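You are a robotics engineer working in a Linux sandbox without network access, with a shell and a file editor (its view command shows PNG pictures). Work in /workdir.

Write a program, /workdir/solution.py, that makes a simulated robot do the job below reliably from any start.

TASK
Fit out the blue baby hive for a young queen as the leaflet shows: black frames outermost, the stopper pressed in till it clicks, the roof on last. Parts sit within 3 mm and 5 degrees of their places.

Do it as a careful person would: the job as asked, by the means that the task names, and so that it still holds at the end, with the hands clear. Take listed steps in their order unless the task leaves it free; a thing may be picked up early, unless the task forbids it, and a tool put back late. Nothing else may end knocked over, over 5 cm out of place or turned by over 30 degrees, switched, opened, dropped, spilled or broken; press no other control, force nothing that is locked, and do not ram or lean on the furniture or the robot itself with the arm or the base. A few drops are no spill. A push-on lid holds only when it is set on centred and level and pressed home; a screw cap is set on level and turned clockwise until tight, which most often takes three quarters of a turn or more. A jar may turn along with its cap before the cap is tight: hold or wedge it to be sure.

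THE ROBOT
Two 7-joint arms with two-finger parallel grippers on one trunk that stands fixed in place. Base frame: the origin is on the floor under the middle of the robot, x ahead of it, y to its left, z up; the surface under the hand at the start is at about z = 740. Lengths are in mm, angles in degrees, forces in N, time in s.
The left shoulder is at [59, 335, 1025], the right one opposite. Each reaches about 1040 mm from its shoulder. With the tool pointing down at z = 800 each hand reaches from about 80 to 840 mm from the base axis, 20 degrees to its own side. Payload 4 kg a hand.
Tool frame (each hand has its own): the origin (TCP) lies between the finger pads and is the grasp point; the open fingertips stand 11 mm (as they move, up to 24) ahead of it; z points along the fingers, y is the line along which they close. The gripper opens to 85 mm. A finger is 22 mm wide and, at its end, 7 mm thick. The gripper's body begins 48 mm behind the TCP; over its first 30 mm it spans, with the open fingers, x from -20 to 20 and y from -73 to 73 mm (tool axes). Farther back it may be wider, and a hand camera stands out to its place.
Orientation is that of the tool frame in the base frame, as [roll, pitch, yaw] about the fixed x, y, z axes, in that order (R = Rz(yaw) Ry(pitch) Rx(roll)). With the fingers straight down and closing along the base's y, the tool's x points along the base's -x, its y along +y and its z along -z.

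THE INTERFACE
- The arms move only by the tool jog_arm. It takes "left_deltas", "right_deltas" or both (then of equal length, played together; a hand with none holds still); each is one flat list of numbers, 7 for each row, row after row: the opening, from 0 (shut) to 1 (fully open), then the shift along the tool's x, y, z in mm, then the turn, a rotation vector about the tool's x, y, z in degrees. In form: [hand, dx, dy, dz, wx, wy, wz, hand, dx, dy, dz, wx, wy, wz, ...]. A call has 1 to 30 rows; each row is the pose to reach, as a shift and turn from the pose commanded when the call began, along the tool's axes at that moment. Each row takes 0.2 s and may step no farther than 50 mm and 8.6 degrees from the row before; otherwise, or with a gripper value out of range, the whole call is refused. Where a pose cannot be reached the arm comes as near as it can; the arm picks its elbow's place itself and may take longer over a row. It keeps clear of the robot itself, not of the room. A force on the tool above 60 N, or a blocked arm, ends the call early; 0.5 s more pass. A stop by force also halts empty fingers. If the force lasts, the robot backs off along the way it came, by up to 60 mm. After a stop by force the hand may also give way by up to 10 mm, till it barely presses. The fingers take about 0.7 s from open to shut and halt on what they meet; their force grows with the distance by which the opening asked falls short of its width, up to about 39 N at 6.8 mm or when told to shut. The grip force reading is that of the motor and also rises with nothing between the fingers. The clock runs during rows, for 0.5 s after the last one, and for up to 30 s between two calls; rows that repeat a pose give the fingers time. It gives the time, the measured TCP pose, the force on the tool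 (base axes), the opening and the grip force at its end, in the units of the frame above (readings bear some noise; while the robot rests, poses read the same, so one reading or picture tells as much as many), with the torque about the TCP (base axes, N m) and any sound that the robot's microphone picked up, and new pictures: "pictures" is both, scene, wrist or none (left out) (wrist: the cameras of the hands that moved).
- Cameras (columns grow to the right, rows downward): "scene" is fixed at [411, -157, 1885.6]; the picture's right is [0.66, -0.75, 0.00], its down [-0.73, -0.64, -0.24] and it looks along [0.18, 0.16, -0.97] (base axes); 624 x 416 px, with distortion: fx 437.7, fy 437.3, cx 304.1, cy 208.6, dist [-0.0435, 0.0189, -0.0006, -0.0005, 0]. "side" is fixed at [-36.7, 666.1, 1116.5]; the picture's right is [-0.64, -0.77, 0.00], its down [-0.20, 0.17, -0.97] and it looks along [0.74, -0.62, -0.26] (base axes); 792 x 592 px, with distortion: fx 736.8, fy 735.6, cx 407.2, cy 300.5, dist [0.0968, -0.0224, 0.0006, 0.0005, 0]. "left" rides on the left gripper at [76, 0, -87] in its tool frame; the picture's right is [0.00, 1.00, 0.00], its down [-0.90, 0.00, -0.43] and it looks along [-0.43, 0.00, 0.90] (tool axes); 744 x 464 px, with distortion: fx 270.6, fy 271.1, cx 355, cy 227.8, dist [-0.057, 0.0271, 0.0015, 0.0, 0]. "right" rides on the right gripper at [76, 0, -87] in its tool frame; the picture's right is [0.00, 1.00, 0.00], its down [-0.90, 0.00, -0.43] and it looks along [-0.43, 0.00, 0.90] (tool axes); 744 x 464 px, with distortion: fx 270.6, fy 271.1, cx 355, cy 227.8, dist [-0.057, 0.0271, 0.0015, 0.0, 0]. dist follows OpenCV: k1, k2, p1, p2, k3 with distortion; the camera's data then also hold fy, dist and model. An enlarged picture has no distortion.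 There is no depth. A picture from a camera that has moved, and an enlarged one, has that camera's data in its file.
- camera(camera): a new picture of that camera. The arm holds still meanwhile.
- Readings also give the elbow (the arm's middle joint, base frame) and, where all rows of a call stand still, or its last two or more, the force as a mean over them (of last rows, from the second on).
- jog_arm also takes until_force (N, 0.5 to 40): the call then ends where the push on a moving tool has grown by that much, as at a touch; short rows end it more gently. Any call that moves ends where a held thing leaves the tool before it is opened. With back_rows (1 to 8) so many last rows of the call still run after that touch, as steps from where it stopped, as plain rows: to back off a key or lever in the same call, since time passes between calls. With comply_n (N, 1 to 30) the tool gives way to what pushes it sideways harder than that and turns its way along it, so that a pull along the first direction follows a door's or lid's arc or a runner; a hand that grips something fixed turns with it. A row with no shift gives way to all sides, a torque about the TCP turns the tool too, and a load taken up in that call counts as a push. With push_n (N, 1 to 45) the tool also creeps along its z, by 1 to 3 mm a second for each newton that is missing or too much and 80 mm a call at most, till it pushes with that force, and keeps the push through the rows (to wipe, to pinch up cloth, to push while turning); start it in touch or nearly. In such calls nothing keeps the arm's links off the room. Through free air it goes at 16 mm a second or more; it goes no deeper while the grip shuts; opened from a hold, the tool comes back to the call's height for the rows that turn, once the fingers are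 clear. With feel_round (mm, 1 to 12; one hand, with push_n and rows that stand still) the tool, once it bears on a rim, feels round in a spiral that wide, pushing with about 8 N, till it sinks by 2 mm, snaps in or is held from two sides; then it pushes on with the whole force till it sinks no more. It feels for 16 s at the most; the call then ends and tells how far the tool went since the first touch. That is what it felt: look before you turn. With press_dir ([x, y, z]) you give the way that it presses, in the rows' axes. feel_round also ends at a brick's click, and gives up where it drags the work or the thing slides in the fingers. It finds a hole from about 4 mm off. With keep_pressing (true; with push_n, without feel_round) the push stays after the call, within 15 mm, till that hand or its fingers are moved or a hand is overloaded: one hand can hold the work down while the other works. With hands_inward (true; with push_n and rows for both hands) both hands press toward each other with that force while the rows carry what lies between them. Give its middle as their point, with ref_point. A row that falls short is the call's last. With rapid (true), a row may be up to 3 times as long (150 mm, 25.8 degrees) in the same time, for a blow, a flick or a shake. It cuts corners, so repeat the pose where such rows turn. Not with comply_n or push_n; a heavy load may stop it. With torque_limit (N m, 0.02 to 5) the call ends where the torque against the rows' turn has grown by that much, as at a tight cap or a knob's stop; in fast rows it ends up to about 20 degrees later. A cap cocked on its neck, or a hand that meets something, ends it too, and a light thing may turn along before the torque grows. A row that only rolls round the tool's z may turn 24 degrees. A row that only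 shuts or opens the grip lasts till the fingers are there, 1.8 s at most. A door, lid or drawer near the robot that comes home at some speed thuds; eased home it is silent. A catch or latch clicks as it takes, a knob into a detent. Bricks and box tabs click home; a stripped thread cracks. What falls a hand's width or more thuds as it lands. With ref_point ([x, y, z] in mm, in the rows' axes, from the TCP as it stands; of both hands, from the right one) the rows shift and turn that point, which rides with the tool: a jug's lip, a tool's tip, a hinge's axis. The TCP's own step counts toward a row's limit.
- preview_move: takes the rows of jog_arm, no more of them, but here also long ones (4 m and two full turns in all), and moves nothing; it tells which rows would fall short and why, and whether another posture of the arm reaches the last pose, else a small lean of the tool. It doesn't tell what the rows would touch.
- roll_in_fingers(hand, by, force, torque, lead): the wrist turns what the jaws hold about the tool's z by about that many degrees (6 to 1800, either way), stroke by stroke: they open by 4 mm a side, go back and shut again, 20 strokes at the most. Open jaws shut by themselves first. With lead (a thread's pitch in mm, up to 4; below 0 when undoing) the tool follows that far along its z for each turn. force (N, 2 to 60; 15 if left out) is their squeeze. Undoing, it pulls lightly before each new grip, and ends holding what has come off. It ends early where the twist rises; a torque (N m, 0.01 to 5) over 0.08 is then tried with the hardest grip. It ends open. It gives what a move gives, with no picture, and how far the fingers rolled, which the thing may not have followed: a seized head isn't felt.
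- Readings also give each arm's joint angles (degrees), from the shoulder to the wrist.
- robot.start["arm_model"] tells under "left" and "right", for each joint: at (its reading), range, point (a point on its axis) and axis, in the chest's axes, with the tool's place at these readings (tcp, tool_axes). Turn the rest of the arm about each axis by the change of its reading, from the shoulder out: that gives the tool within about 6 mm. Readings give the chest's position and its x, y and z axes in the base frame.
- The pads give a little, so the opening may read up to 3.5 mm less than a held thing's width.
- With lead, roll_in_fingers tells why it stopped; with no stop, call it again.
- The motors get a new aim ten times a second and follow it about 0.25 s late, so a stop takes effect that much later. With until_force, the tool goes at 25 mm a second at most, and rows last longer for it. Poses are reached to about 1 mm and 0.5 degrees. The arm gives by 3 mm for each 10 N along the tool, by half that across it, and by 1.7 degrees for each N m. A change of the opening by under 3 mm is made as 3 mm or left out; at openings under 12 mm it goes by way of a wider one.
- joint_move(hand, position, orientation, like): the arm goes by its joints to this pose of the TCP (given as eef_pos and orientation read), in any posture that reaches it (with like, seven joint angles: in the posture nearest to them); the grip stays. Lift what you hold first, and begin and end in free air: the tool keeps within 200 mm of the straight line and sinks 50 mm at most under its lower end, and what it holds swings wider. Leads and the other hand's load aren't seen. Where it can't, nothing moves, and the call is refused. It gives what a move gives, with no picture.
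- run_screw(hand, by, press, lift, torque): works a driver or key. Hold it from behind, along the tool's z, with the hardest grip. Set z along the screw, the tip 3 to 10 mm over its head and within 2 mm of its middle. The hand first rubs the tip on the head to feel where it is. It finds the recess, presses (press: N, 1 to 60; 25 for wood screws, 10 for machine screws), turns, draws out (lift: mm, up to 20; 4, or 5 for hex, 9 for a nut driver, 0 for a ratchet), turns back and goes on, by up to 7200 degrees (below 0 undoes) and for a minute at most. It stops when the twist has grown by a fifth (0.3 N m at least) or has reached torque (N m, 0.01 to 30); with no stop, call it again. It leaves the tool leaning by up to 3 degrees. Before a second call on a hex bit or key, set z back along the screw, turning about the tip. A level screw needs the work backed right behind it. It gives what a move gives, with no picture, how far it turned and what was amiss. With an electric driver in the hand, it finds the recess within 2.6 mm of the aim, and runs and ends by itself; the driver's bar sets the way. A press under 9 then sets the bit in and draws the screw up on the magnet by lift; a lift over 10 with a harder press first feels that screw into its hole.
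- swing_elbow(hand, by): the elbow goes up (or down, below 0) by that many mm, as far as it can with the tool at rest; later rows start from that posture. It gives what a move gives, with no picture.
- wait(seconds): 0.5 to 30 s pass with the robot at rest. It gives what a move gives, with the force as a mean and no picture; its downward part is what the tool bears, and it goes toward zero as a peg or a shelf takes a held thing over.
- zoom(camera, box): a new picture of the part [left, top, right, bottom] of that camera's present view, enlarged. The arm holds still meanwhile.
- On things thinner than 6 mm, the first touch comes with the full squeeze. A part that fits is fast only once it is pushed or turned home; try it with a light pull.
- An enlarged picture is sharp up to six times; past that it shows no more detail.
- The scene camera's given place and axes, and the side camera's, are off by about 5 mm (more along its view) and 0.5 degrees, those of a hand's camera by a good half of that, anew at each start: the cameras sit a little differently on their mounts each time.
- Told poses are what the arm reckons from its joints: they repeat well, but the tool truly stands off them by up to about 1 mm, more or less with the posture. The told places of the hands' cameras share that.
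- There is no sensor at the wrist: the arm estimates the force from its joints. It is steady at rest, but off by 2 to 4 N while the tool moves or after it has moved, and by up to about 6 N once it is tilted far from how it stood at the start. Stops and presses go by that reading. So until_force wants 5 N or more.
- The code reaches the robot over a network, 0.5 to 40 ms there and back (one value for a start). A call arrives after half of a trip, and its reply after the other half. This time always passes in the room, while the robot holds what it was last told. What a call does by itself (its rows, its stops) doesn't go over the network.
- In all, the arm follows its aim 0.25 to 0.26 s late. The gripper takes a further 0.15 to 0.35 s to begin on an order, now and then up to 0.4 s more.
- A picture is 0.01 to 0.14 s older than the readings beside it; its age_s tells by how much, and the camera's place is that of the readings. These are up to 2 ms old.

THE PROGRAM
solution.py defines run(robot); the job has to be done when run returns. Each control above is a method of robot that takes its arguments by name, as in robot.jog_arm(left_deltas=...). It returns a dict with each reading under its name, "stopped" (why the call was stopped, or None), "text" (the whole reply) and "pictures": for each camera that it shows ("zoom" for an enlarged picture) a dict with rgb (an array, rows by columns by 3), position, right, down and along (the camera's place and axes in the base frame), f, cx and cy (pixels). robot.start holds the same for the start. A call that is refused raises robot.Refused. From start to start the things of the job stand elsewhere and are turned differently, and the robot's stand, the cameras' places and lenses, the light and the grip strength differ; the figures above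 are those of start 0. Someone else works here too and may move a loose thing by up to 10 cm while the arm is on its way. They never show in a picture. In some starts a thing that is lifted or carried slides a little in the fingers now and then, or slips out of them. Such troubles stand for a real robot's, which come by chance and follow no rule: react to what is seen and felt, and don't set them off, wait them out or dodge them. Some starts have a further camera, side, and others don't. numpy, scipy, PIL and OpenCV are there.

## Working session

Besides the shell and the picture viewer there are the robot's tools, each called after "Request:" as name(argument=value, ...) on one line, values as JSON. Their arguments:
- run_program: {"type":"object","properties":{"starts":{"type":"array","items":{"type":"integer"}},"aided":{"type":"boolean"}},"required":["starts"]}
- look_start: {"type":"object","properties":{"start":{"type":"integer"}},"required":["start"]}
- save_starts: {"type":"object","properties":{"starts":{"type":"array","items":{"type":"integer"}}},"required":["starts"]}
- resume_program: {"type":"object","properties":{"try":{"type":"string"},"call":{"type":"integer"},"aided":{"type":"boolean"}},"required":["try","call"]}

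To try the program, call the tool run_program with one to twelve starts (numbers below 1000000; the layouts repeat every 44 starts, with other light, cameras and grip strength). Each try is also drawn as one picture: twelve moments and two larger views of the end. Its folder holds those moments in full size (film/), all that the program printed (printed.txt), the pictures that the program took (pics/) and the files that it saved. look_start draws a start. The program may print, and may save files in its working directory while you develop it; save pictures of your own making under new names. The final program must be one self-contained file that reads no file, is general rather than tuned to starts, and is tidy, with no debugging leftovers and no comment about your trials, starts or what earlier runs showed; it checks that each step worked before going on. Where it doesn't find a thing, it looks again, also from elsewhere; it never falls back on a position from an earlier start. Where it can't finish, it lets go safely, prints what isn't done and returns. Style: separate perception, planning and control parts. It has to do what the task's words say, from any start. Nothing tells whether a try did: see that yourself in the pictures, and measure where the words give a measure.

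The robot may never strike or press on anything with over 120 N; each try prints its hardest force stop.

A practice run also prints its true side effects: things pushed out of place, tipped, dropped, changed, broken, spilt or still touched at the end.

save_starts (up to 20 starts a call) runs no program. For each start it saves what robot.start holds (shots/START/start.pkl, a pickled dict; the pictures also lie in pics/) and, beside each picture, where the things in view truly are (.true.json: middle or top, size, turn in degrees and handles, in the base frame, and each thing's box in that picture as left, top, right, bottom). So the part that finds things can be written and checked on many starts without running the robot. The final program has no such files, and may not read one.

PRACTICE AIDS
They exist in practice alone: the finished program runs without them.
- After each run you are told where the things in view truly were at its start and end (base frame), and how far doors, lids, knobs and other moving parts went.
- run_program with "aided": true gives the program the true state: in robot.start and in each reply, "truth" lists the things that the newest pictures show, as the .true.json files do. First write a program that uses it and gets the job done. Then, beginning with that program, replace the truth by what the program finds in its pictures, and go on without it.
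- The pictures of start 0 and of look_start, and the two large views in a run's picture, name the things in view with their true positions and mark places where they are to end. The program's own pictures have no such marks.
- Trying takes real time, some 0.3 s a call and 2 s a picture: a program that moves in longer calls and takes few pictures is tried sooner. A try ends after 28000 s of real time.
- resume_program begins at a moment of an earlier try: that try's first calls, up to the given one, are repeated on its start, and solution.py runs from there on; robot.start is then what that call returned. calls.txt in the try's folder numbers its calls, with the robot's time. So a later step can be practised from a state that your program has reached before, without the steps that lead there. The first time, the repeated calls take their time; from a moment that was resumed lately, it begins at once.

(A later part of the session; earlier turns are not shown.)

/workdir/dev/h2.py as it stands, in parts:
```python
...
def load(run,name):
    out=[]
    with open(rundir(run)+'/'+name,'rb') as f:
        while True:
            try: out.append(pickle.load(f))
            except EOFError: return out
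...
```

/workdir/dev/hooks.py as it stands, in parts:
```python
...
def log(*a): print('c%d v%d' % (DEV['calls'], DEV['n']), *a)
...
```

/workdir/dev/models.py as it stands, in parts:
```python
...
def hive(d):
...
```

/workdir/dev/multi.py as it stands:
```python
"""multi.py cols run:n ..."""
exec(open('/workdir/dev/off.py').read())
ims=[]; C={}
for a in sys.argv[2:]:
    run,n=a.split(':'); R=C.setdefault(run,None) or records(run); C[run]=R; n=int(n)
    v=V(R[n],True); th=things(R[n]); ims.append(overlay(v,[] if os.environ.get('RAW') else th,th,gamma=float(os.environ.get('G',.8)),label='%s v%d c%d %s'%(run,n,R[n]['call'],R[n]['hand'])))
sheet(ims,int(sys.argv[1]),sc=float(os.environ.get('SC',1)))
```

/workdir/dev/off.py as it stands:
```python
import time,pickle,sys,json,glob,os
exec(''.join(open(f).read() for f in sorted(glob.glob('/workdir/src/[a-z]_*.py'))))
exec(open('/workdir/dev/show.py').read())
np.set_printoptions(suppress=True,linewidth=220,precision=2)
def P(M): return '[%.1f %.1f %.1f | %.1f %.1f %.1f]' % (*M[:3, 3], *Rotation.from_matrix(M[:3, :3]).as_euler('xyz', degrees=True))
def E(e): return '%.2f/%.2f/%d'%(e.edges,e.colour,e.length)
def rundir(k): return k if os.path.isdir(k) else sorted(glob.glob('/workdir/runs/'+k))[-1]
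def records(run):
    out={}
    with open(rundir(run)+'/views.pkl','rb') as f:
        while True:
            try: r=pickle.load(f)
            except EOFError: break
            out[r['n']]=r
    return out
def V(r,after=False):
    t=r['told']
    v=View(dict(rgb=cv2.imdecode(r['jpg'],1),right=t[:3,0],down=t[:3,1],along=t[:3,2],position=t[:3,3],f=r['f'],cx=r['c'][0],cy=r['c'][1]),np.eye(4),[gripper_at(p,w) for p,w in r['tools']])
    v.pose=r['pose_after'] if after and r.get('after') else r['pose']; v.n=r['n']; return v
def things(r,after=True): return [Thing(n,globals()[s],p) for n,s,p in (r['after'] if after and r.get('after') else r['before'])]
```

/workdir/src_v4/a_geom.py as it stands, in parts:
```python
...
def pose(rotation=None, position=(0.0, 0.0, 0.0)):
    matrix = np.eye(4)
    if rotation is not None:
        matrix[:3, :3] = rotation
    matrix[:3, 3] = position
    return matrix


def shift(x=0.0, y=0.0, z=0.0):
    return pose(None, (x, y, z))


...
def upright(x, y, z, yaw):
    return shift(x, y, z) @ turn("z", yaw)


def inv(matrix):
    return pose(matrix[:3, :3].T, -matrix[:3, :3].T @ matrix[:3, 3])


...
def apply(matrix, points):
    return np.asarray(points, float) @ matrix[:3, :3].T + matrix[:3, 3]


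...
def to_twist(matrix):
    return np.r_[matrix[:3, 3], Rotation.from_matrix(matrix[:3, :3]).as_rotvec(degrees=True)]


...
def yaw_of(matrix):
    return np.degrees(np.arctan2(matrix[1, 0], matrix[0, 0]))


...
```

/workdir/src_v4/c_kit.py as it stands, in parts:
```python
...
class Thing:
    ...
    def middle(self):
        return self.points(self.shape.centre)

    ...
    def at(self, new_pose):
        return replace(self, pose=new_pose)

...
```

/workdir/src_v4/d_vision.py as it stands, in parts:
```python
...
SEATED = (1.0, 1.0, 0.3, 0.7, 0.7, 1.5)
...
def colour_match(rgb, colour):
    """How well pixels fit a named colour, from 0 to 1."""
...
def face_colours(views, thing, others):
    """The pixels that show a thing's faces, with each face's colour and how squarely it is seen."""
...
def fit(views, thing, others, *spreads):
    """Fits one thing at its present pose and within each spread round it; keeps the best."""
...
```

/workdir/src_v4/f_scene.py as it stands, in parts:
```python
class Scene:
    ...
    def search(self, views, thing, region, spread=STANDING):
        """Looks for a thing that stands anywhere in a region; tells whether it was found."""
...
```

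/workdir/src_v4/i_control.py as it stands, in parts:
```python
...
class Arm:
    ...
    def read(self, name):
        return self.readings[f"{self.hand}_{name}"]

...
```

```bash
cd /workdir; cat > dev/feed.py <<'EOF'
"""feed.py pattern... : feeder and fondant truth after each of the three steps"""
import sys,re,glob,pickle,numpy as np
def rel(h,c):
    a=np.radians(h['yaw']); R=np.array([[np.cos(a),np.sin(a),0],[-np.sin(a),np.cos(a),0],[0,0,1]])
    return R@(np.array(c)-(h['centre'][0],h['centre'][1],740))+(0,-11,0)
for pat in sys.argv[1:]:
  for d in sorted(glob.glob('/workdir/runs/'+pat)):
    L=open(d+'/log.txt').read().splitlines()
    marks=[(int(re.match(r'c(\d+)',l)[1]),l) for l in L if re.match(r'c\d+ v\d+ inspect (feeder|fondant block|black frame) True',l)]
    T=[]
    with open(d+'/views.pkl','rb') as f:
        while True:
            try: r=pickle.load(f)
            except EOFError: break
            T.append((r['call'],r['truth'] or []))
    out=[]
    for c,l in marks[:4]:
        for call,tr in T[::-1]:
            if call<=c:
                h=[t for t in tr if t['name']=='baby hive']; p=[t for t in tr if t['name']=='feeder']
                if h and p:
                    fo=[rel(h[0],t['centre']) for t in tr if t['name']=='fondant block']
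                    out.append('%s %s'%(np.round(rel(h[0],p[0]['centre'])[:2]-(99.5,0),1),[round(float(x[0]-99.5),1) for x in fo if x[0]>80 and x[2]<55])); break
    print(d[-12:],' | '.join(out))
EOF
python3 dev/feed.py '03[0-5]*' '02[6-9]*' 2>&1 | tail -100
```

```text
s/030_start9 
s/031_start4 
s/032_start9 
s/033_start4 
/034_start45 [-1.1  0.3] [] | [-0.2  0.4] [-1.6] | [-0.2  0.4] [-0.1, -1.6] | [-0.2  0.4] [-0.1, -1.6]
/034_start47 [ 0.1 -1. ] [] | [ 0.1 -1. ] [-0.0] | [0.9 0.1] [1.9, -0.1] | [0.9 0.1] [1.9, -0.1]
/034_start48 [ 0.2 -0.5] [] | [-0.8 -0.5] [-1.6] | [-0.8 -0.5] [0.9, -1.6] | [-0.8 -0.5] [0.9, -1.6]
/034_start51 [1.  0.1] [] | [-1.   0.4] [-2.1] | [-1.   0.4] [1.1, -2.1] | [-1.   0.4] [1.1, -2.1]
/034_start53 [-0.1  0.7] [] | [-2.2  1.5] [-2.2] | [-1.2  1.6] [-1.4, -2.2] | [-1.2  1.6] [-1.4, -2.2]
/034_start55 [0.3 0.8] [] | [-0.7  0.8] [-1.5] | [-0.7  0.8] [-1.8, -1.5] | [-0.7  0.8] [-1.8, -1.5]
/034_start56 [ 0.8 -0.6] [] | [1.1 0.3] [0.7] | [1.3 1.3] [-0.4, 0.9] | [1.3 1.3] [-0.4, 0.9]
/034_start58 [-0.3  0.3] [] | [1.7 1.2] [2.1] | [1.7 1.2] [1.4, 2.1] | [1.7 1.2] [1.4, 2.1]
/034_start60 [-0.   0.5] [] | [-0.   0.5] [-0.2] | [-0.   0.5] [0.2, -0.2] | [-0.   0.5] [0.2, -0.2]
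/034_start61 [-0.   1.2] [] | [-0.   1.2] [-1.2] | [-0.   1.2] [-1.8, -1.2] | [1.  1.3] [-0.8, -0.2]
/034_start62 [ 0.5 -1. ] [] | [ 0.5 -1. ] [-0.5] | [ 0.5 -1. ] [-0.5, -0.5] | [ 0.5 -1. ] [-0.5, -0.5]
/034_start63 [ 1.4 -0.1] [] | [ 2.4 -0.3] [3.3] | [ 2.4 -0.3] [0.6, 3.5] | [ 2.4 -0.3] [0.6, 3.5]
035_start100 [-0.1 -0.4] [] | [1.1 0.3] [1.7] | [1.1 0.3] [-0.2, 1.7] | [1.1 0.3] [-0.2, 1.7]
035_start101 [ 1.9 -1.5] [] | [ 2.4 -0.6] [2.6] | [ 1.5 -0.2] [3.5, 2.6] | [ 1.5 -0.2] [3.5, 2.6]
035_start102 [-1.4  1.2] [] | [-3.5 -0.7] [-4.1] | [-3.5 -0.7] [-3.1, -4.1] | [-3.5 -0.7] [-3.1, -4.1]
035_start103 [0.2 0.2] [] | [1.4 0.9] [1.6] | [1.4 0.9] [0.4, 1.6] | [1.4 0.9] [0.4, 1.6]
035_start105 [0.7 0.3] [] | [-1.3  0.3] [-0.9] | [-1.3  0.3] [-0.7, -0.9] | [-0.3  0.3] [0.3, 0.1]
035_start107 [-0.5  0.3] [] | [-2.7 -0.3] [-4.2] | [-3.5  0.9] [-3.5, -4.0] | [-3.5  0.9] [-3.5, -4.0]
/035_start88 [-0.5  1. ] [] | [-0.5 -0. ] [-1.5] | [-0.5  1. ] [-1.5, -1.5] | [-0.5  1. ] [-1.5, -1.5]
/035_start90 [ 0.2 -1.3] [] | [ 0.2 -1.3] [0.6] | [ 0.2 -1.3] [0.4, 0.6] | [ 0.2 -1.3] [0.4, 0.6]
/035_start93 [-0.1 -0.1] [] | [ 0.7 -1.3] [1.4] | [ 0.7 -1.3] [-1.1, 1.4] | [ 0.7 -1.3] [-1.1, 1.4]
/035_start94 [-0.6 -0.9] [] | [-0.6 -0.9] [0.1] | [-0.5  0.1] [-1.0, 0.1] | [-0.5  0.1] [-1.0, 0.1]
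/035_start96 [ 1.1 -1.3] [] | [ 1.1 -1.3] [1.3] | [ 1.1 -1.3] [1.0, 1.3] | [ 1.1 -1.3] [1.0, 1.3]
/035_start98 [ 0.2 -0.5] [] | [-0.6 -1.7] [-0.1] | [ 0.2 -0.5] [-0.3, 0.5] | [-1.1  1.3] [-1.6, -0.8]
s/026_start7 
s/027_start4 
s/028_start7 [-0.8  1.4] [0.2, -0.6]
s/029_start9 
```

```bash
cd /workdir; python3 dev/multi.py 3 035_start102:46 035_start102:47 035_start102:48 035_start102:49 035_start102:50 035_start102:60; cat dev/show.py | head -40
```

```text
from PIL import Image
np.set_printoptions(suppress=True,linewidth=200)
def overlay(v,things,others,gamma=.7,label=''):
    im=(255*(v.image/255)**gamma).astype(np.uint8)
    for t in things:
        o=Outline(v,t,others,5000)
        for u in np.round(v.project(t.points(o.points))).astype(int): im[u[1],u[0]]=(255,0,255); im[u[1],u[0]+1]=(255,0,255)
    if label: cv2.putText(im,label,(3,14),0,.5,(255,0,255))
    return im
def sheet(ims,cols=2,name='/workdir/m.png',sc=1):
    if sc!=1: ims=[cv2.resize(i,None,fx=sc,fy=sc,interpolation=cv2.INTER_AREA) for i in ims]
    rows=[ims[i:i+cols] for i in range(0,len(ims),cols)]
    W=Image.new('RGB',(max(sum(i.shape[1]+2 for i in r) for r in rows),sum(max(i.shape[0] for i in r)+2 for r in rows))); y=0
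    for r in rows:
        x=0
        for i in r: W.paste(Image.fromarray(i),(x,y)); x+=i.shape[1]+2
        y+=max(i.shape[0] for i in r)+2
    W.save(name)
```

View /workdir/m.png

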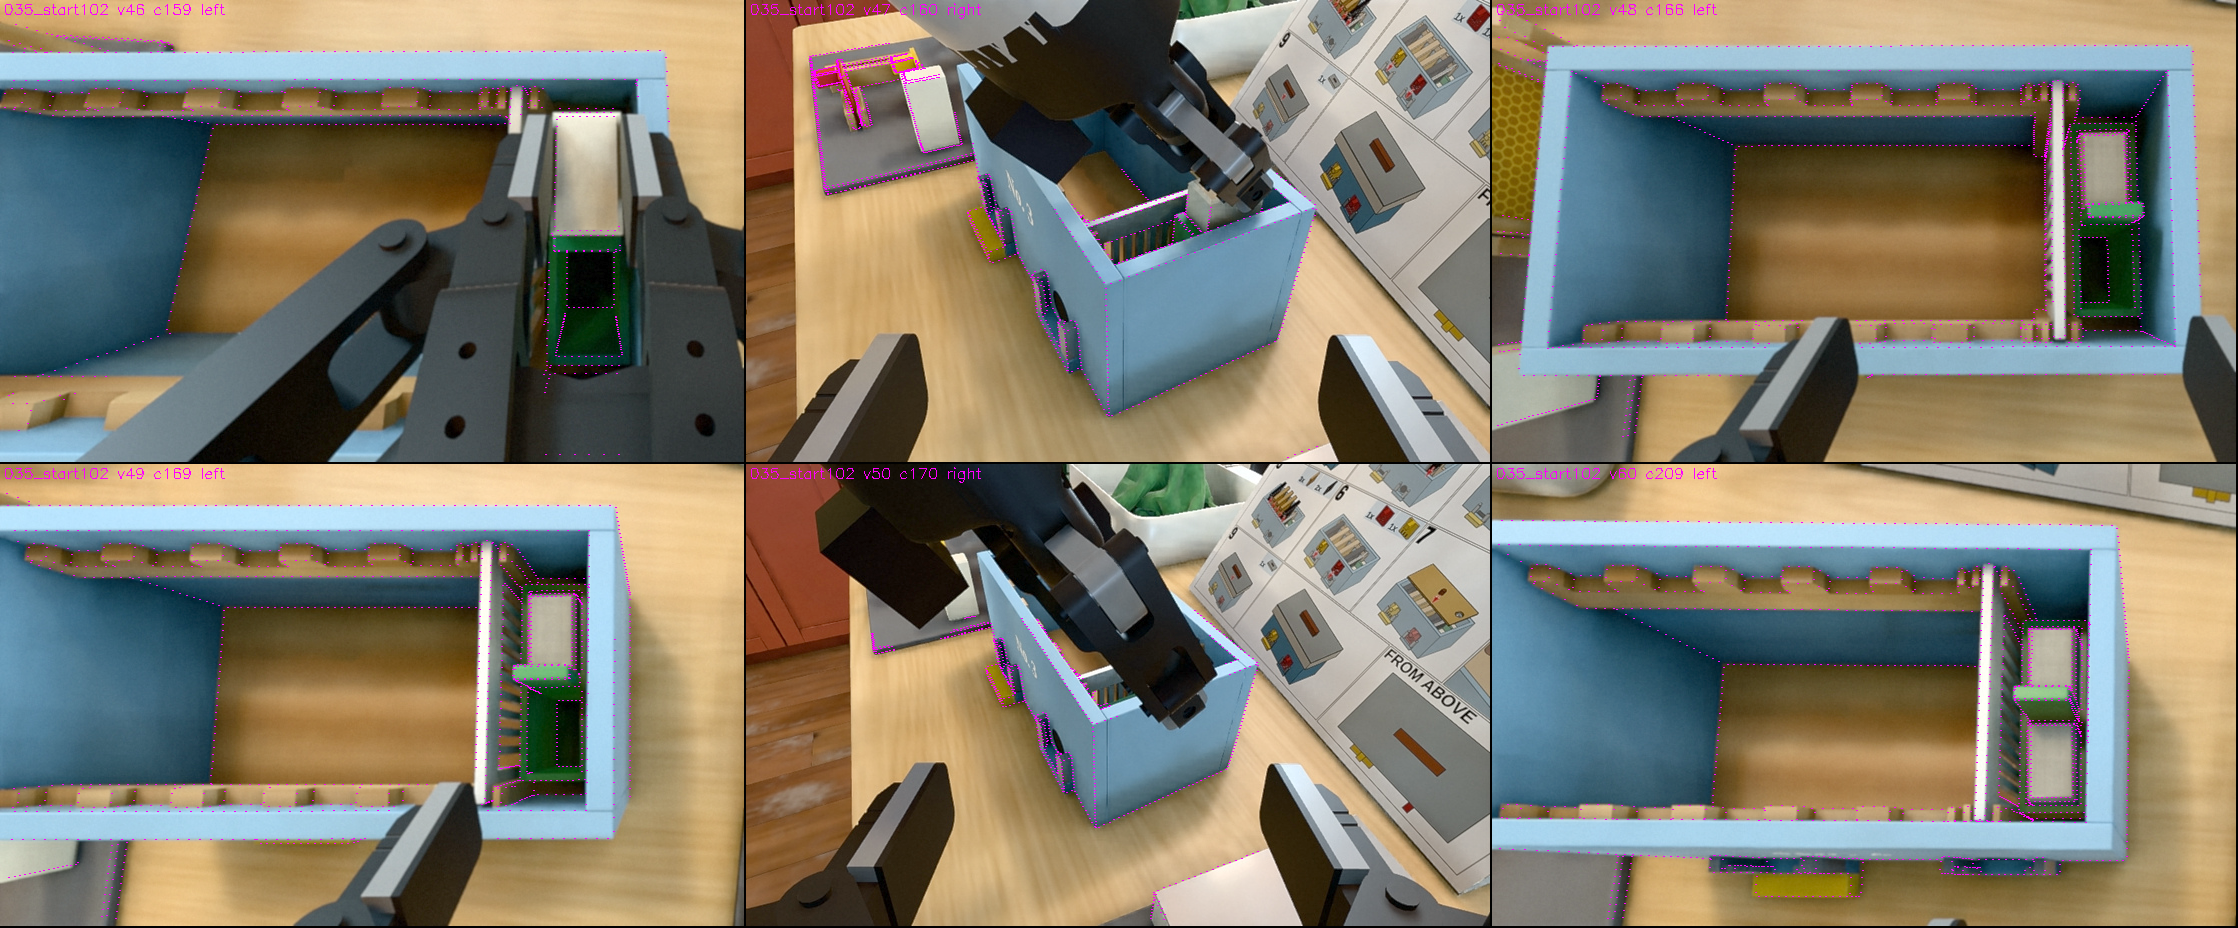

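```bash
cd /workdir; cat > dev/feed2.py <<'EOF'
"""feed2.py pattern : refit of the feeder in the inspection views of the fondants"""
exec(open('/workdir/dev/off.py').read())
import re
JOLT=eval(os.environ.get('J','(2.5,1,.3,.5,.5,1.5)'))
allo=[]
for pat in sys.argv[1:]:
  for d in sorted(glob.glob('/workdir/runs/'+pat)):
    R=records(d); L=open(d+'/log.txt').read().splitlines()
    for l in L:
        m=re.match(r'c(\d+) v(\d+) inspect (feeder|fondant block) True',l)
        if not m: continue
        n=int(m[2]); views=[V(R[k],True) for k in (n-2,n-1,n)]; th=things(R[n]); hive=th[0]
        fe=[t for t in th if t.name=='feeder'][0]
        tr=R[n-2]['truth'] or []; h=[t for t in tr if t['name']=='baby hive']; p=[t for t in tr if t['name']=='feeder']
        if not(h and p): continue
        true=(apply(inv(upright(*h[0]['centre'][:2],740,yaw_of(hive.pose))),p[0]['centre'])+(-99.5,-11,0))[:2]
        old=(apply(inv(hive.pose),fe.middle())-(99.5,0,0))[:2]
        t=fe.at(hive.pose@shift(99.5,0,10)); oth=[o for o in th if o is not fe]
        pr=fit(views,t,oth,SEATED,JOLT); new=(apply(inv(hive.pose),t.middle())-(99.5,0,0))[:2]
        allo.append((true,old,new)); print(d[-8:],m[3][:4],true.round(1),old.round(1),new.round(1),E(pr),'%.2f'%pr.score,to_twist(inv(hive.pose)@t.pose)[3:].round(1),'' if np.linalg.norm(new-old)<.4 else '<<<')
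A=np.array(allo)
for k in (1,2): print((A[:,k]-A[:,0]).mean(0),(A[:,k]-A[:,0]).std(0))
EOF
python3 dev/feed2.py '03[45]*'
```

```text
_start45 feed [-1.2  0.8] [-0.4  0.2] [-0.4  0.2] 0.79/0.95/1962 0.76 [-0.   0.4 -0.2] 
_start45 fond [-0.2  0.9] [0.  0.6] [0.1 0.7] 0.77/0.72/1280 0.61 [-0.1  0.4 -0.1] 
_start45 fond [-0.2  0.9] [0.  0.6] [0.1 0.8] 0.72/0.67/1477 0.54 [ 0.2  0.  -0.3] 
_start47 feed [ 0.1 -1.1] [-0.1 -0.1] [-0.1 -0.1] 0.80/0.91/1392 0.74 [-0.  -0.3 -0.2] 
_start47 fond [ 0.1 -1. ] [ 0.2 -0.1] [ 0.2 -0.1] 0.80/0.74/1277 0.64 [-0.  -0.1 -0.2] 
_start47 fond [0.9 0.1] [ 0.2 -0.1] [1.1 0.7] 0.69/0.53/1480 0.45 [ 0.3 -0.3  0.7] <<<
_start48 feed [ 0.2 -0.9] [0.  0.4] [0.1 0.4] 0.77/0.98/2082 0.76 [0.  0.6 0.1] 
_start48 fond [-0.8 -0.5] [-0.8  0.4] [-0.8  0.5] 0.73/0.81/1345 0.63 [0.1 0.  1. ] 
_start48 fond [-0.8 -0.6] [-0.8  0.4] [-0.3  0.8] 0.67/0.59/1502 0.47 [ 0.4 -0.1  1.5] <<<
_start51 feed [ 1.1 -0.5] [ 0.3 -0.2] [ 0.4 -0.2] 0.73/0.78/2077 0.61 [-0.  -0.1  0.1] 
_start51 fond [-0.9 -0.3] [ 0.3 -0.2] [-0.7 -0.6] 0.74/0.57/1302 0.50 [-0.   0.1  0.1] <<<
_start51 fond [-0.9 -0.3] [ 0.3 -0.2] [-0.6 -0.4] 0.67/0.69/1502 0.52 [0.1 0.  0.1] <<<
_start53 feed [-0.1  0.2] [-0.6  0.1] [-0.5  0.1] 0.76/0.90/1365 0.70 [ 0.  -0.3  0. ] 
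_start53 fond [-2.1  0.8] [-0.6  0.1] [-1.7  0.4] 0.73/0.66/1290 0.54 [ 0.  -0.  -1.4] <<<
_start53 fond [-1.1  0.9] [-0.6  0.1] [-1.2  0.7] 0.62/0.37/1465 0.33 [ 0.1 -0.1 -0.5] <<<
_start55 feed [0.3 0.6] [-0.3  0.2] [-0.4  0.2] 0.77/0.94/1547 0.73 [-0. -0.  0.] 
_start55 fond [-0.7  0.7] [-0.3  0.2] [-0.1  0.8] 0.73/0.56/1230 0.49 [ 0.1 -0.1  0.2] <<<
_start55 fond [-0.7  0.7] [-0.3  0.2] [-0.3  0.9] 0.65/0.64/1322 0.47 [ 0.1  0.  -0.1] <<<
_start56 feed [ 0.9 -0.7] [ 0.4 -0.5] [ 0.5 -0.5] 0.70/0.80/1982 0.59 [ 0.1  0.  -0. ] 
_start56 fond [1.1 0.3] [ 0.4 -0.5] [0.7 0.3] 0.63/0.54/1480 0.42 [-0.   0.3  0.3] <<<
_start56 fond [1.3 1.1] [ 0.4 -0.5] [0.3 0.6] 0.62/0.63/1482 0.45 [ 0.1  0.1 -0. ] <<<
_start58 feed [-0.2 -0.5] [-0.4  0.3] [-0.4  0.3] 0.77/0.90/1515 0.71 [-0.  -0.1  0. ] 
_start58 fond [1.8 0.7] [-0.4  0.3] [1.6 0.7] 0.68/0.53/1270 0.44 [-0.   0.4  0. ] <<<
_start58 fond [1.8 0.6] [-0.4  0.3] [1.5 0.8] 0.68/0.45/1405 0.40 [ 0.2  0.3 -0.4] <<<
_start60 feed [-0.   0.4] [-0.5  0.8] [-0.5  0.7] 0.74/0.93/1400 0.70 [-0.1 -0.  -0. ] 
_start60 fond [-0.   0.4] [-0.5  0.8] [-0.2  0.9] 0.76/0.58/1345 0.52 [-0.2  0.2 -0.1] 
_start60 fond [-0.   0.3] [-0.5  0.8] [-0.  1.] 0.67/0.64/1562 0.49 [ 0.3 -0.4 -0.1] <<<
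_start61 feed [0.  1.1] [0.1 0.3] [0.2 0.2] 0.73/0.95/1375 0.70 [ 0.1 -0.2 -0. ] 
_start61 fond [-0.   1.2] [0.1 0.3] [0.6 0.5] 0.73/0.75/1295 0.59 [0.2 0.1 0.1] <<<
_start61 fond [0.  1.2] [0.1 0.3] [0.5 0.6] 0.71/0.52/1362 0.46 [ 0.3  0.2 -0.2] <<<
_start62 feed [ 0.4 -0.2] [-0.2 -0.7] [-0.2 -0.7] 0.72/0.98/1540 0.71 [-0.1  0.   0.2] 
_start62 fond [ 0.4 -0.2] [ 0.1 -0.8] [ 0.1 -0.8] 0.75/0.76/1317 0.61 [-0.3  0.   0.3] 
_start62 fond [ 0.4 -0.3] [ 0.1 -0.8] [ 0.2 -0.1] 0.72/0.65/1437 0.53 [0.3 0.2 0.6] <<<
_start63 feed [ 1.5 -0.4] [ 1.4 -0.6] [ 1.3 -0.7] 0.74/0.82/2025 0.64 [-0.   0.1  0.1] 
_start63 fond [ 2.5 -0.6] [ 1.4 -0.8] [ 1.8 -0.4] 0.70/0.68/1295 0.54 [ 0.4  0.  -0.1] <<<
_start63 fond [ 2.5 -0.6] [ 1.4 -0.8] [1.6 0.1] 0.64/0.41/1352 0.36 [ 0.2  0.1 -0.3] <<<
start100 feed [-0.1 -0.3] [-0.1 -0.4] [-0.2 -0.4] 0.74/0.82/2052 0.64 [-0.3 -0.1  0.1] 
start100 fond [1.  0.8] [-0.1 -0.4] [0.9 0.6] 0.68/0.60/1492 0.48 [-0.   0.1 -1. ] <<<
start100 fond [1.  0.7] [-0.1 -0.4] [0.9 0.8] 0.63/0.51/1425 0.40 [ 0.1 -0.2 -0.7] <<<
start101 feed [ 2.  -1.8] [ 1.4 -0.5] [ 1.3 -0.5] 0.75/0.82/2035 0.65 [-0.   0.1  0.1] 
start101 fond [ 2.4 -0.9] [ 1.6 -0.8] [ 1.9 -0.2] 0.64/0.80/1540 0.54 [ 0.3  0.  -0.1] <<<
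start101 fond [ 1.5 -0.6] [ 1.5 -0.2] [1.8 0.2] 0.70/0.71/1120 0.55 [ 0.2 -0.2 -0.3] <<<
start102 feed [-1.3  0.2] [-0.8  0.7] [-0.7  0.7] 0.72/1.00/1880 0.72 [-0.   0.3  0.2] 
start102 fond [-3.5 -1.4] [-3.  -0.6] [-2.9 -0.6] 0.71/0.85/1375 0.63 [ 0.1 -0.   0.6] 
start102 fond [-3.5 -1.5] [-3.  -0.6] [-2.9 -0.4] 0.63/0.51/1652 0.40 [ 0.2 -0.1  0.5] 
start103 feed [ 0.2 -0.3] [ 0.1 -0.1] [ 0.1 -0.1] 0.78/0.87/2102 0.70 [0.1 0.  0.2] 
start103 fond [1.5 0.1] [ 0.1 -0.1] [1.4 0.6] 0.70/0.56/1657 0.47 [-0.1  0.3 -0.2] <<<
start103 fond [1.5 0.3] [ 0.1 -0.1] [1.2 0.7] 0.70/0.59/1435 0.49 [ 0.2  0.3 -0.3] <<<
start105 feed [0.7 0.2] [0.1 0.1] [0.1 0.2] 0.74/0.75/2015 0.60 [-0.  -0.2  0.3] 
start105 fond [-1.3  0.2] [0.1 0.1] [-0.2  0.6] 0.72/0.57/1322 0.49 [ 0.   0.1 -0.3] <<<
start105 fond [-1.3  0.2] [0.1 0.1] [-0.2  0.8] 0.70/0.67/1587 0.52 [ 0.2  0.1 -0.2] <<<
start107 feed [-0.6  0.9] [-0.2  0.4] [-0.2  0.4] 0.83/0.85/2110 0.74 [-0.1  0.   0.1] 
start107 fond [-2.7  0.2] [-3.   0.4] [-3.1  0.4] 0.82/0.70/1540 0.63 [0.  0.3 0.5] 
start107 fond [-3.5  1.4] [-3.   0.4] [-3.4  0.9] 0.70/0.51/1562 0.45 [-0.2  0.2  0. ] <<<
_start88 feed [-0.4  0.4] [-0.5 -0.1] [-0.5 -0.1] 0.75/0.94/1535 0.72 [-0.  0. -0.] 
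_start88 fond [-0.4 -0.7] [-0.4 -0.3] [-0.4 -0.3] 0.72/0.79/1332 0.61 [0.2 0.1 0.4] 
_start88 fond [-0.4  0.3] [-0.4 -0.3] [-0.4  0.9] 0.67/0.60/1475 0.47 [0.2 0.2 0.6] <<<
_start90 feed [ 0.2 -1.2] [ 0.  -0.3] [-0.  -0.3] 0.67/0.96/1285 0.65 [-0.   0.  -0.1] 
_start90 fond [ 0.2 -1.1] [ 0.  -0.3] [ 0.5 -0.1] 0.73/0.69/1267 0.56 [-0.  0.  0.] <<<
_start90 fond [ 0.2 -1.1] [ 0.  -0.3] [0.5 0.1] 0.72/0.73/1367 0.58 [0.4 0.2 0. ] <<<
_start93 feed [-0.2  0.6] [0.3 0.2] [0.2 0.2] 0.77/0.90/2110 0.72 [ 0.1  0.  -0.1] 
_start93 fond [ 0.6 -0.5] [0.3 0.2] [ 0.7 -0.4] 0.78/0.64/1410 0.56 [ 0.1  0.1 -0.1] <<<
_start93 fond [ 0.6 -0.6] [0.3 0.2] [ 0.7 -0.4] 0.70/0.52/1450 0.45 [ 0.1  0.1 -0.1] <<<
_start94 feed [-0.6 -0.5] [-0.6 -0.4] [-0.6 -0.4] 0.71/0.83/1687 0.62 [ 0.   0.  -0.2] 
_start94 fond [-0.6 -0.4] [-0.6 -0.4] [-0.4 -0.2] 0.74/0.61/1335 0.53 [-0.   0.2 -0.1] 
_start94 fond [-0.5  0.6] [-0.6 -0.4] [-0.3  0.4] 0.70/0.63/1535 0.51 [-0.   0.  -0.1] <<<
_start96 feed [ 1.1 -0.7] [ 0.4 -0.4] [ 0.5 -0.4] 0.86/1.00/1977 0.86 [-0.1  0.  -0.1] 
_start96 fond [ 1.1 -0.7] [ 0.4 -0.4] [ 0.7 -0.3] 0.75/0.57/1262 0.51 [-0.   0.1  0.1] 
_start96 fond [ 1.1 -0.6] [ 0.4 -0.4] [ 0.9 -0. ] 0.72/0.62/1412 0.52 [0.2 0.  0.1] <<<
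_start98 feed [ 0.2 -0.3] [-0.3  0.7] [-0.3  0.7] 0.79/0.96/1300 0.76 [ 0.1 -0.3  0.3] 
_start98 fond [-0.7 -1.2] [-0.2 -0.1] [-0.2 -0.2] 0.70/0.73/1300 0.56 [ 0.1  0.2 -0.7] 
_start98 fond [ 0.2 -0.3] [-0.2 -0.1] [0.  0.6] 0.70/0.64/1615 0.51 [ 0.  -0.1 -0.7] <<<
[-0.18  0.02] [0.71 0.65]
[-0.02  0.26] [0.43 0.56]
```

```bash
cd /workdir; cat > dev/feed3.py <<'EOF'
exec(open('/workdir/dev/off.py').read())
import re
for run in ['034_start53','034_start63','034_start58','035_start100']:
    d=rundir(run); R=records(d); L=open(d+'/log.txt').read().splitlines()
    n=[int(m[2]) for l in L if (m:=re.match(r'c(\d+) v(\d+) inspect (fondant block) True',l))][-1]
    views=[V(R[k],True) for k in (n-2,n-1,n)]; th=things(R[n]); hive=th[0]
    fe=[t for t in th if t.name=='feeder'][0]
    t=fe.at(hive.pose@shift(99.5,0,10)); oth=[o for o in th if o is not fe]
    pr=fit(views,t,oth,SEATED,(2.5,1,.3,.5,.5,1.5)); print(run,E(pr))
    for c,rgb,f in face_colours(views,t,oth):
        m=colour_match(rgb,c); print(len(m),'bad:',rgb[m<.5].astype(int).tolist()[:14])
EOF
python3 dev/feed3.py
```

```text
034_start53 0.62/0.37/1465
65 bad: [[46, 29, 3], [129, 113, 96], [34, 30, 1], [28, 29, 3], [47, 38, 8], [56, 39, 17], [60, 43, 13], [54, 33, 2], [24, 25, 5], [170, 152, 135], [71, 70, 30], [40, 27, 5], [36, 38, 6], [19, 19, 2]]
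19 bad: [[51, 32, 6], [46, 36, 4], [55, 48, 14], [30, 33, 8], [27, 29, 7], [33, 31, 4], [48, 45, 12], [52, 33, 4], [51, 41, 5], [37, 46, 10], [78, 89, 82], [55, 63, 26], [52, 33, 0], [69, 59, 26]]
3 bad: []
034_start63 0.64/0.41/1352
68 bad: [[160, 150, 137], [39, 30, 6], [63, 41, 9], [39, 46, 4], [77, 85, 47], [69, 53, 34], [59, 66, 27], [60, 38, 6], [59, 45, 9], [39, 32, 13], [49, 38, 4], [36, 40, 12], [67, 78, 36], [60, 39, 7]]
14 bad: [[33, 26, 4], [50, 46, 19], [97, 100, 61], [36, 36, 12], [32, 33, 15], [44, 41, 13], [143, 128, 89], [54, 42, 4], [63, 61, 19], [63, 67, 27], [53, 41, 7], [41, 40, 9]]
3 bad: []
034_start58 0.68/0.45/1405
70 bad: [[60, 46, 34], [42, 28, 6], [48, 30, 2], [33, 23, 0], [39, 23, 3], [37, 44, 7], [45, 27, 1], [47, 36, 5], [22, 16, 2], [37, 45, 8], [37, 27, 2], [17, 20, 2], [50, 29, 2], [26, 12, 1]]
19 bad: [[37, 23, 0], [36, 29, 2], [51, 46, 13], [44, 50, 14], [25, 27, 5], [18, 21, 3], [26, 14, 2], [35, 34, 5], [87, 81, 42], [40, 29, 2], [52, 50, 11], [42, 48, 13], [24, 29, 8], [31, 39, 11]]
3 bad: []
035_start100 0.63/0.51/1425
70 bad: [[40, 24, 6], [48, 28, 1], [59, 35, 2], [41, 38, 2], [74, 80, 39], [56, 32, 6], [61, 61, 29], [59, 37, 2], [60, 41, 5], [41, 37, 19], [47, 31, 5], [53, 63, 18], [60, 36, 5], [130, 127, 87]]
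16 bad: [[38, 23, 4], [34, 28, 8], [56, 68, 34], [21, 25, 10], [27, 17, 1], [102, 89, 54], [39, 28, 0], [50, 47, 10], [38, 25, 1]]
3 bad: []
```

```bash
cd /workdir; grep -h "lower feeder" runs/03[45]*/log.txt | awk '{print $NF}' | sort | uniq -c; python3 - <<'EOF'
import re,glob,numpy as np,collections
D=collections.defaultdict(list)
for f in glob.glob('/workdir/runs/035*/log.txt'):
    L=open(f).read().splitlines()
    for i,l in enumerate(L):
        m=re.match(r'c\d+ v\d+ lower (.*) [\d.]+',l)
        if m:
            r=re.search(r'res .* (True|False) \[(.*?)\] \[(.*?)\]',L[i-1])
            if r: D[m[1]].append(np.array(r[2].split(),float))
for k,v in D.items():
    v=np.array(v); n=np.linalg.norm(v[:,:2],axis=1); print(k.ljust(16),len(v),'mean %.2f max %.2f'%(n.mean(),n.max()),v.std(0).round(2))
EOF
python3 dev/err.py '034*' | tail -12
```

```text
     24 0.0
queen excluder   12 mean 0.56 max 1.21 [0.4  0.41 0.31]
feeder           12 mean 0.53 max 1.23 [0.29 0.48 0.24]
fondant block    24 mean 0.53 max 2.70 [0.61 0.37 5.58]
black frame      24 mean 0.54 max 0.96 [0.47 0.34 0.46]
comb frame       37 mean 2.02 max 57.30 [ 6.38  6.77 58.36]
entrance slide   12 mean 0.55 max 1.30 [0.45 0.38 0.57]
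vent slide       11 mean 0.48 max 1.26 [0.34 0.36 0.44]
inner cover      12 mean 0.43 max 1.25 [0.24 0.43 0.31]
stopper          11 mean 0.45 max 0.79 [0.31 0.29 0.28]
roof             11 mean 0.45 max 0.71 [0.32 0.37 0.42]
_start62 14 parts; worst fondant 2.0 [-1.5  1.2  0.5] | foundation 1.4 [-1.   0.8 -0.3] | feed 1.3 [-0.   1.2  0.5] | angle max 1.9 tilt 1
_start63 14 parts; worst fondant 3.1 [ 2.7 -1.4  0.5] | entrance 1.6 [-1.2 -1.1  0. ] | fondant 1.6 [-0.5  1.4  0.5] | angle max 0.3 tilt 1
queen excluder     [ 0.2 -0.1  0. ] [0.6 0.6 0. ] max 1.6
feeder             [-0.   0.1  0. ] [0.7 0.4 0. ] max 1.3
fondant block      [-0.3  0.6  0.5] [1.2 0.9 0. ] max 3.1
entrance slide     [-0.8 -0.1  0. ] [0.3 0.6 0. ] max 1.6
vent slide         [ 0.3 -0.7  0. ] [0.4 0.5 0. ] max 1.4
foundation frame   [ 0.1  0.1 -0.3] [0.6 0.5 0. ] max 1.5
comb frame         [ 0.1  0.  -0.3] [0.6 0.7 0. ] max 1.6
inner cover        [0.1 0.4 0.2] [0.8 0.7 0. ] max 2.0
hive roof          [0.2 0.  0. ] [0.9 1.  0. ] max 2.5
feed hole stopper  [-0.  -0.3  0.5] [0.7 0.8 0. ] max 1.9
```

```bash
cd /workdir; grep -h "track inner cover" runs/034*/log.txt | cut -d' ' -f6- | sort | awk 'NR%4==0' | head -30; echo; grep -h "track feeder" runs/034*/log.txt | grep -v "', '.*', '" | cut -d' ' -f5- | awk 'NR%6==0' | head -40; cat dev/ed.py; grep -n "\.score" src/*.py
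```

```text
True ['0.82/0.97/717', '0.93/1.00/990'] 
True ['0.87/0.97/708', '0.94/0.94/972'] 
True ['0.88/0.97/714', '0.94/1.00/957'] 
True ['0.90/1.00/837', '0.96/0.98/909'] 
True ['0.91/0.97/711', '0.85/1.00/990'] 
True ['0.92/0.97/708', '0.95/1.00/999'] 
True ['0.92/1.00/837', '0.96/0.98/948'] 
True ['0.93/0.97/711', '0.85/0.89/990'] 
True ['0.94/0.97/708', '0.81/0.99/807'] 
True ['0.94/1.00/849', '0.96/0.99/885'] 
True ['0.95/0.97/717', '0.82/1.00/945'] 
True ['0.95/0.99/846', '0.94/0.96/849'] 
True ['0.95/1.00/840', '0.96/0.98/1011'] 
True ['0.96/0.99/900', '0.98/0.99/981', '0.96/0.99/777'] 
True ['0.96/1.00/843', '0.96/0.97/951'] 
True ['0.97/0.99/1050', '0.98/0.99/942', '0.94/0.99/783'] 
True ['0.97/1.00/834', '0.96/0.98/906'] 
True ['0.97/1.00/843', '0.92/0.98/843'] 

False ['0.85/0.61/345', '0.55/1.00/147'] 
True ['0.46/0.93/322', '0.81/0.94/947'] 
False ['0.82/0.31/155', '0.59/0.97/170'] 
False ['0.81/0.96/222', '0.58/1.00/167'] 
True ['0.92/0.97/297', '0.75/0.99/920'] 
False ['0.25/0.15/162', '0.43/1.00/150'] 
False ['0.95/0.77/210', '0.42/0.96/172'] 
True ['0.66/0.90/337', '0.60/0.94/957'] 
False ['0.76/0.56/360', '0.63/1.00/147'] 
True ['0.91/0.88/337', '0.79/1.00/922'] 
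False ['0.48/0.30/217', '0.32/1.00/20'] 
False ['0.77/0.62/347', '0.65/1.00/147'] 
True ['0.84/0.97/332', '0.75/0.97/962'] 
False ['0.72/0.29/177', '0.45/1.00/170'] 
False ['0.63/0.78/290', '0.61/0.59/165'] 
True ['0.89/0.99/310', '0.74/0.97/957'] 
False ['0.77/0.28/167', '0.77/1.00/117'] 
True ['0.60/0.90/372', '0.92/0.99/707'] 
False ['0.57/0.56/295', '0.90/1.00/12'] 
def sub(f,a,b,n=1):
    f='/workdir/src/'+f+'.py' if '/' not in f else f
    s=open(f).read(); assert s.count(a)>=1,(f,a); assert n==0 or s.count(a)==1,('ambiguous',f,a); open(f,'w').write(s.replace(a,b))
def between(f,a,b,new):
    """replaces from the start of a up to (not including) b"""
    f='/workdir/src/'+f+'.py'; s=open(f).read(); i=s.index(a); j=s.index(b,i+1) if b else len(s); open(f,'w').write(s[:i]+new+s[j:])
src/d_vision.py:276:    proof, thing.pose = max(trials, key=lambda trial: trial[0].score)
src/d_vision.py:372:    for proof, trial in sorted(scored, key=lambda pair: -pair[0].score):
src/e_hunt.py:157:            scores = self.score(rotations, middles, blur=reach / 2)
src/e_hunt.py:195:        scores = np.concatenate([self.score(rotations[first:first + 5000], middles[first:first + 5000])
src/e_hunt.py:209:        return self.score(thing.pose[None, :3, :3], thing.middle()[None], blur=0.5)[0]
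src/f_scene.py:152:        if not proof.confirms or proof.score < least:
```

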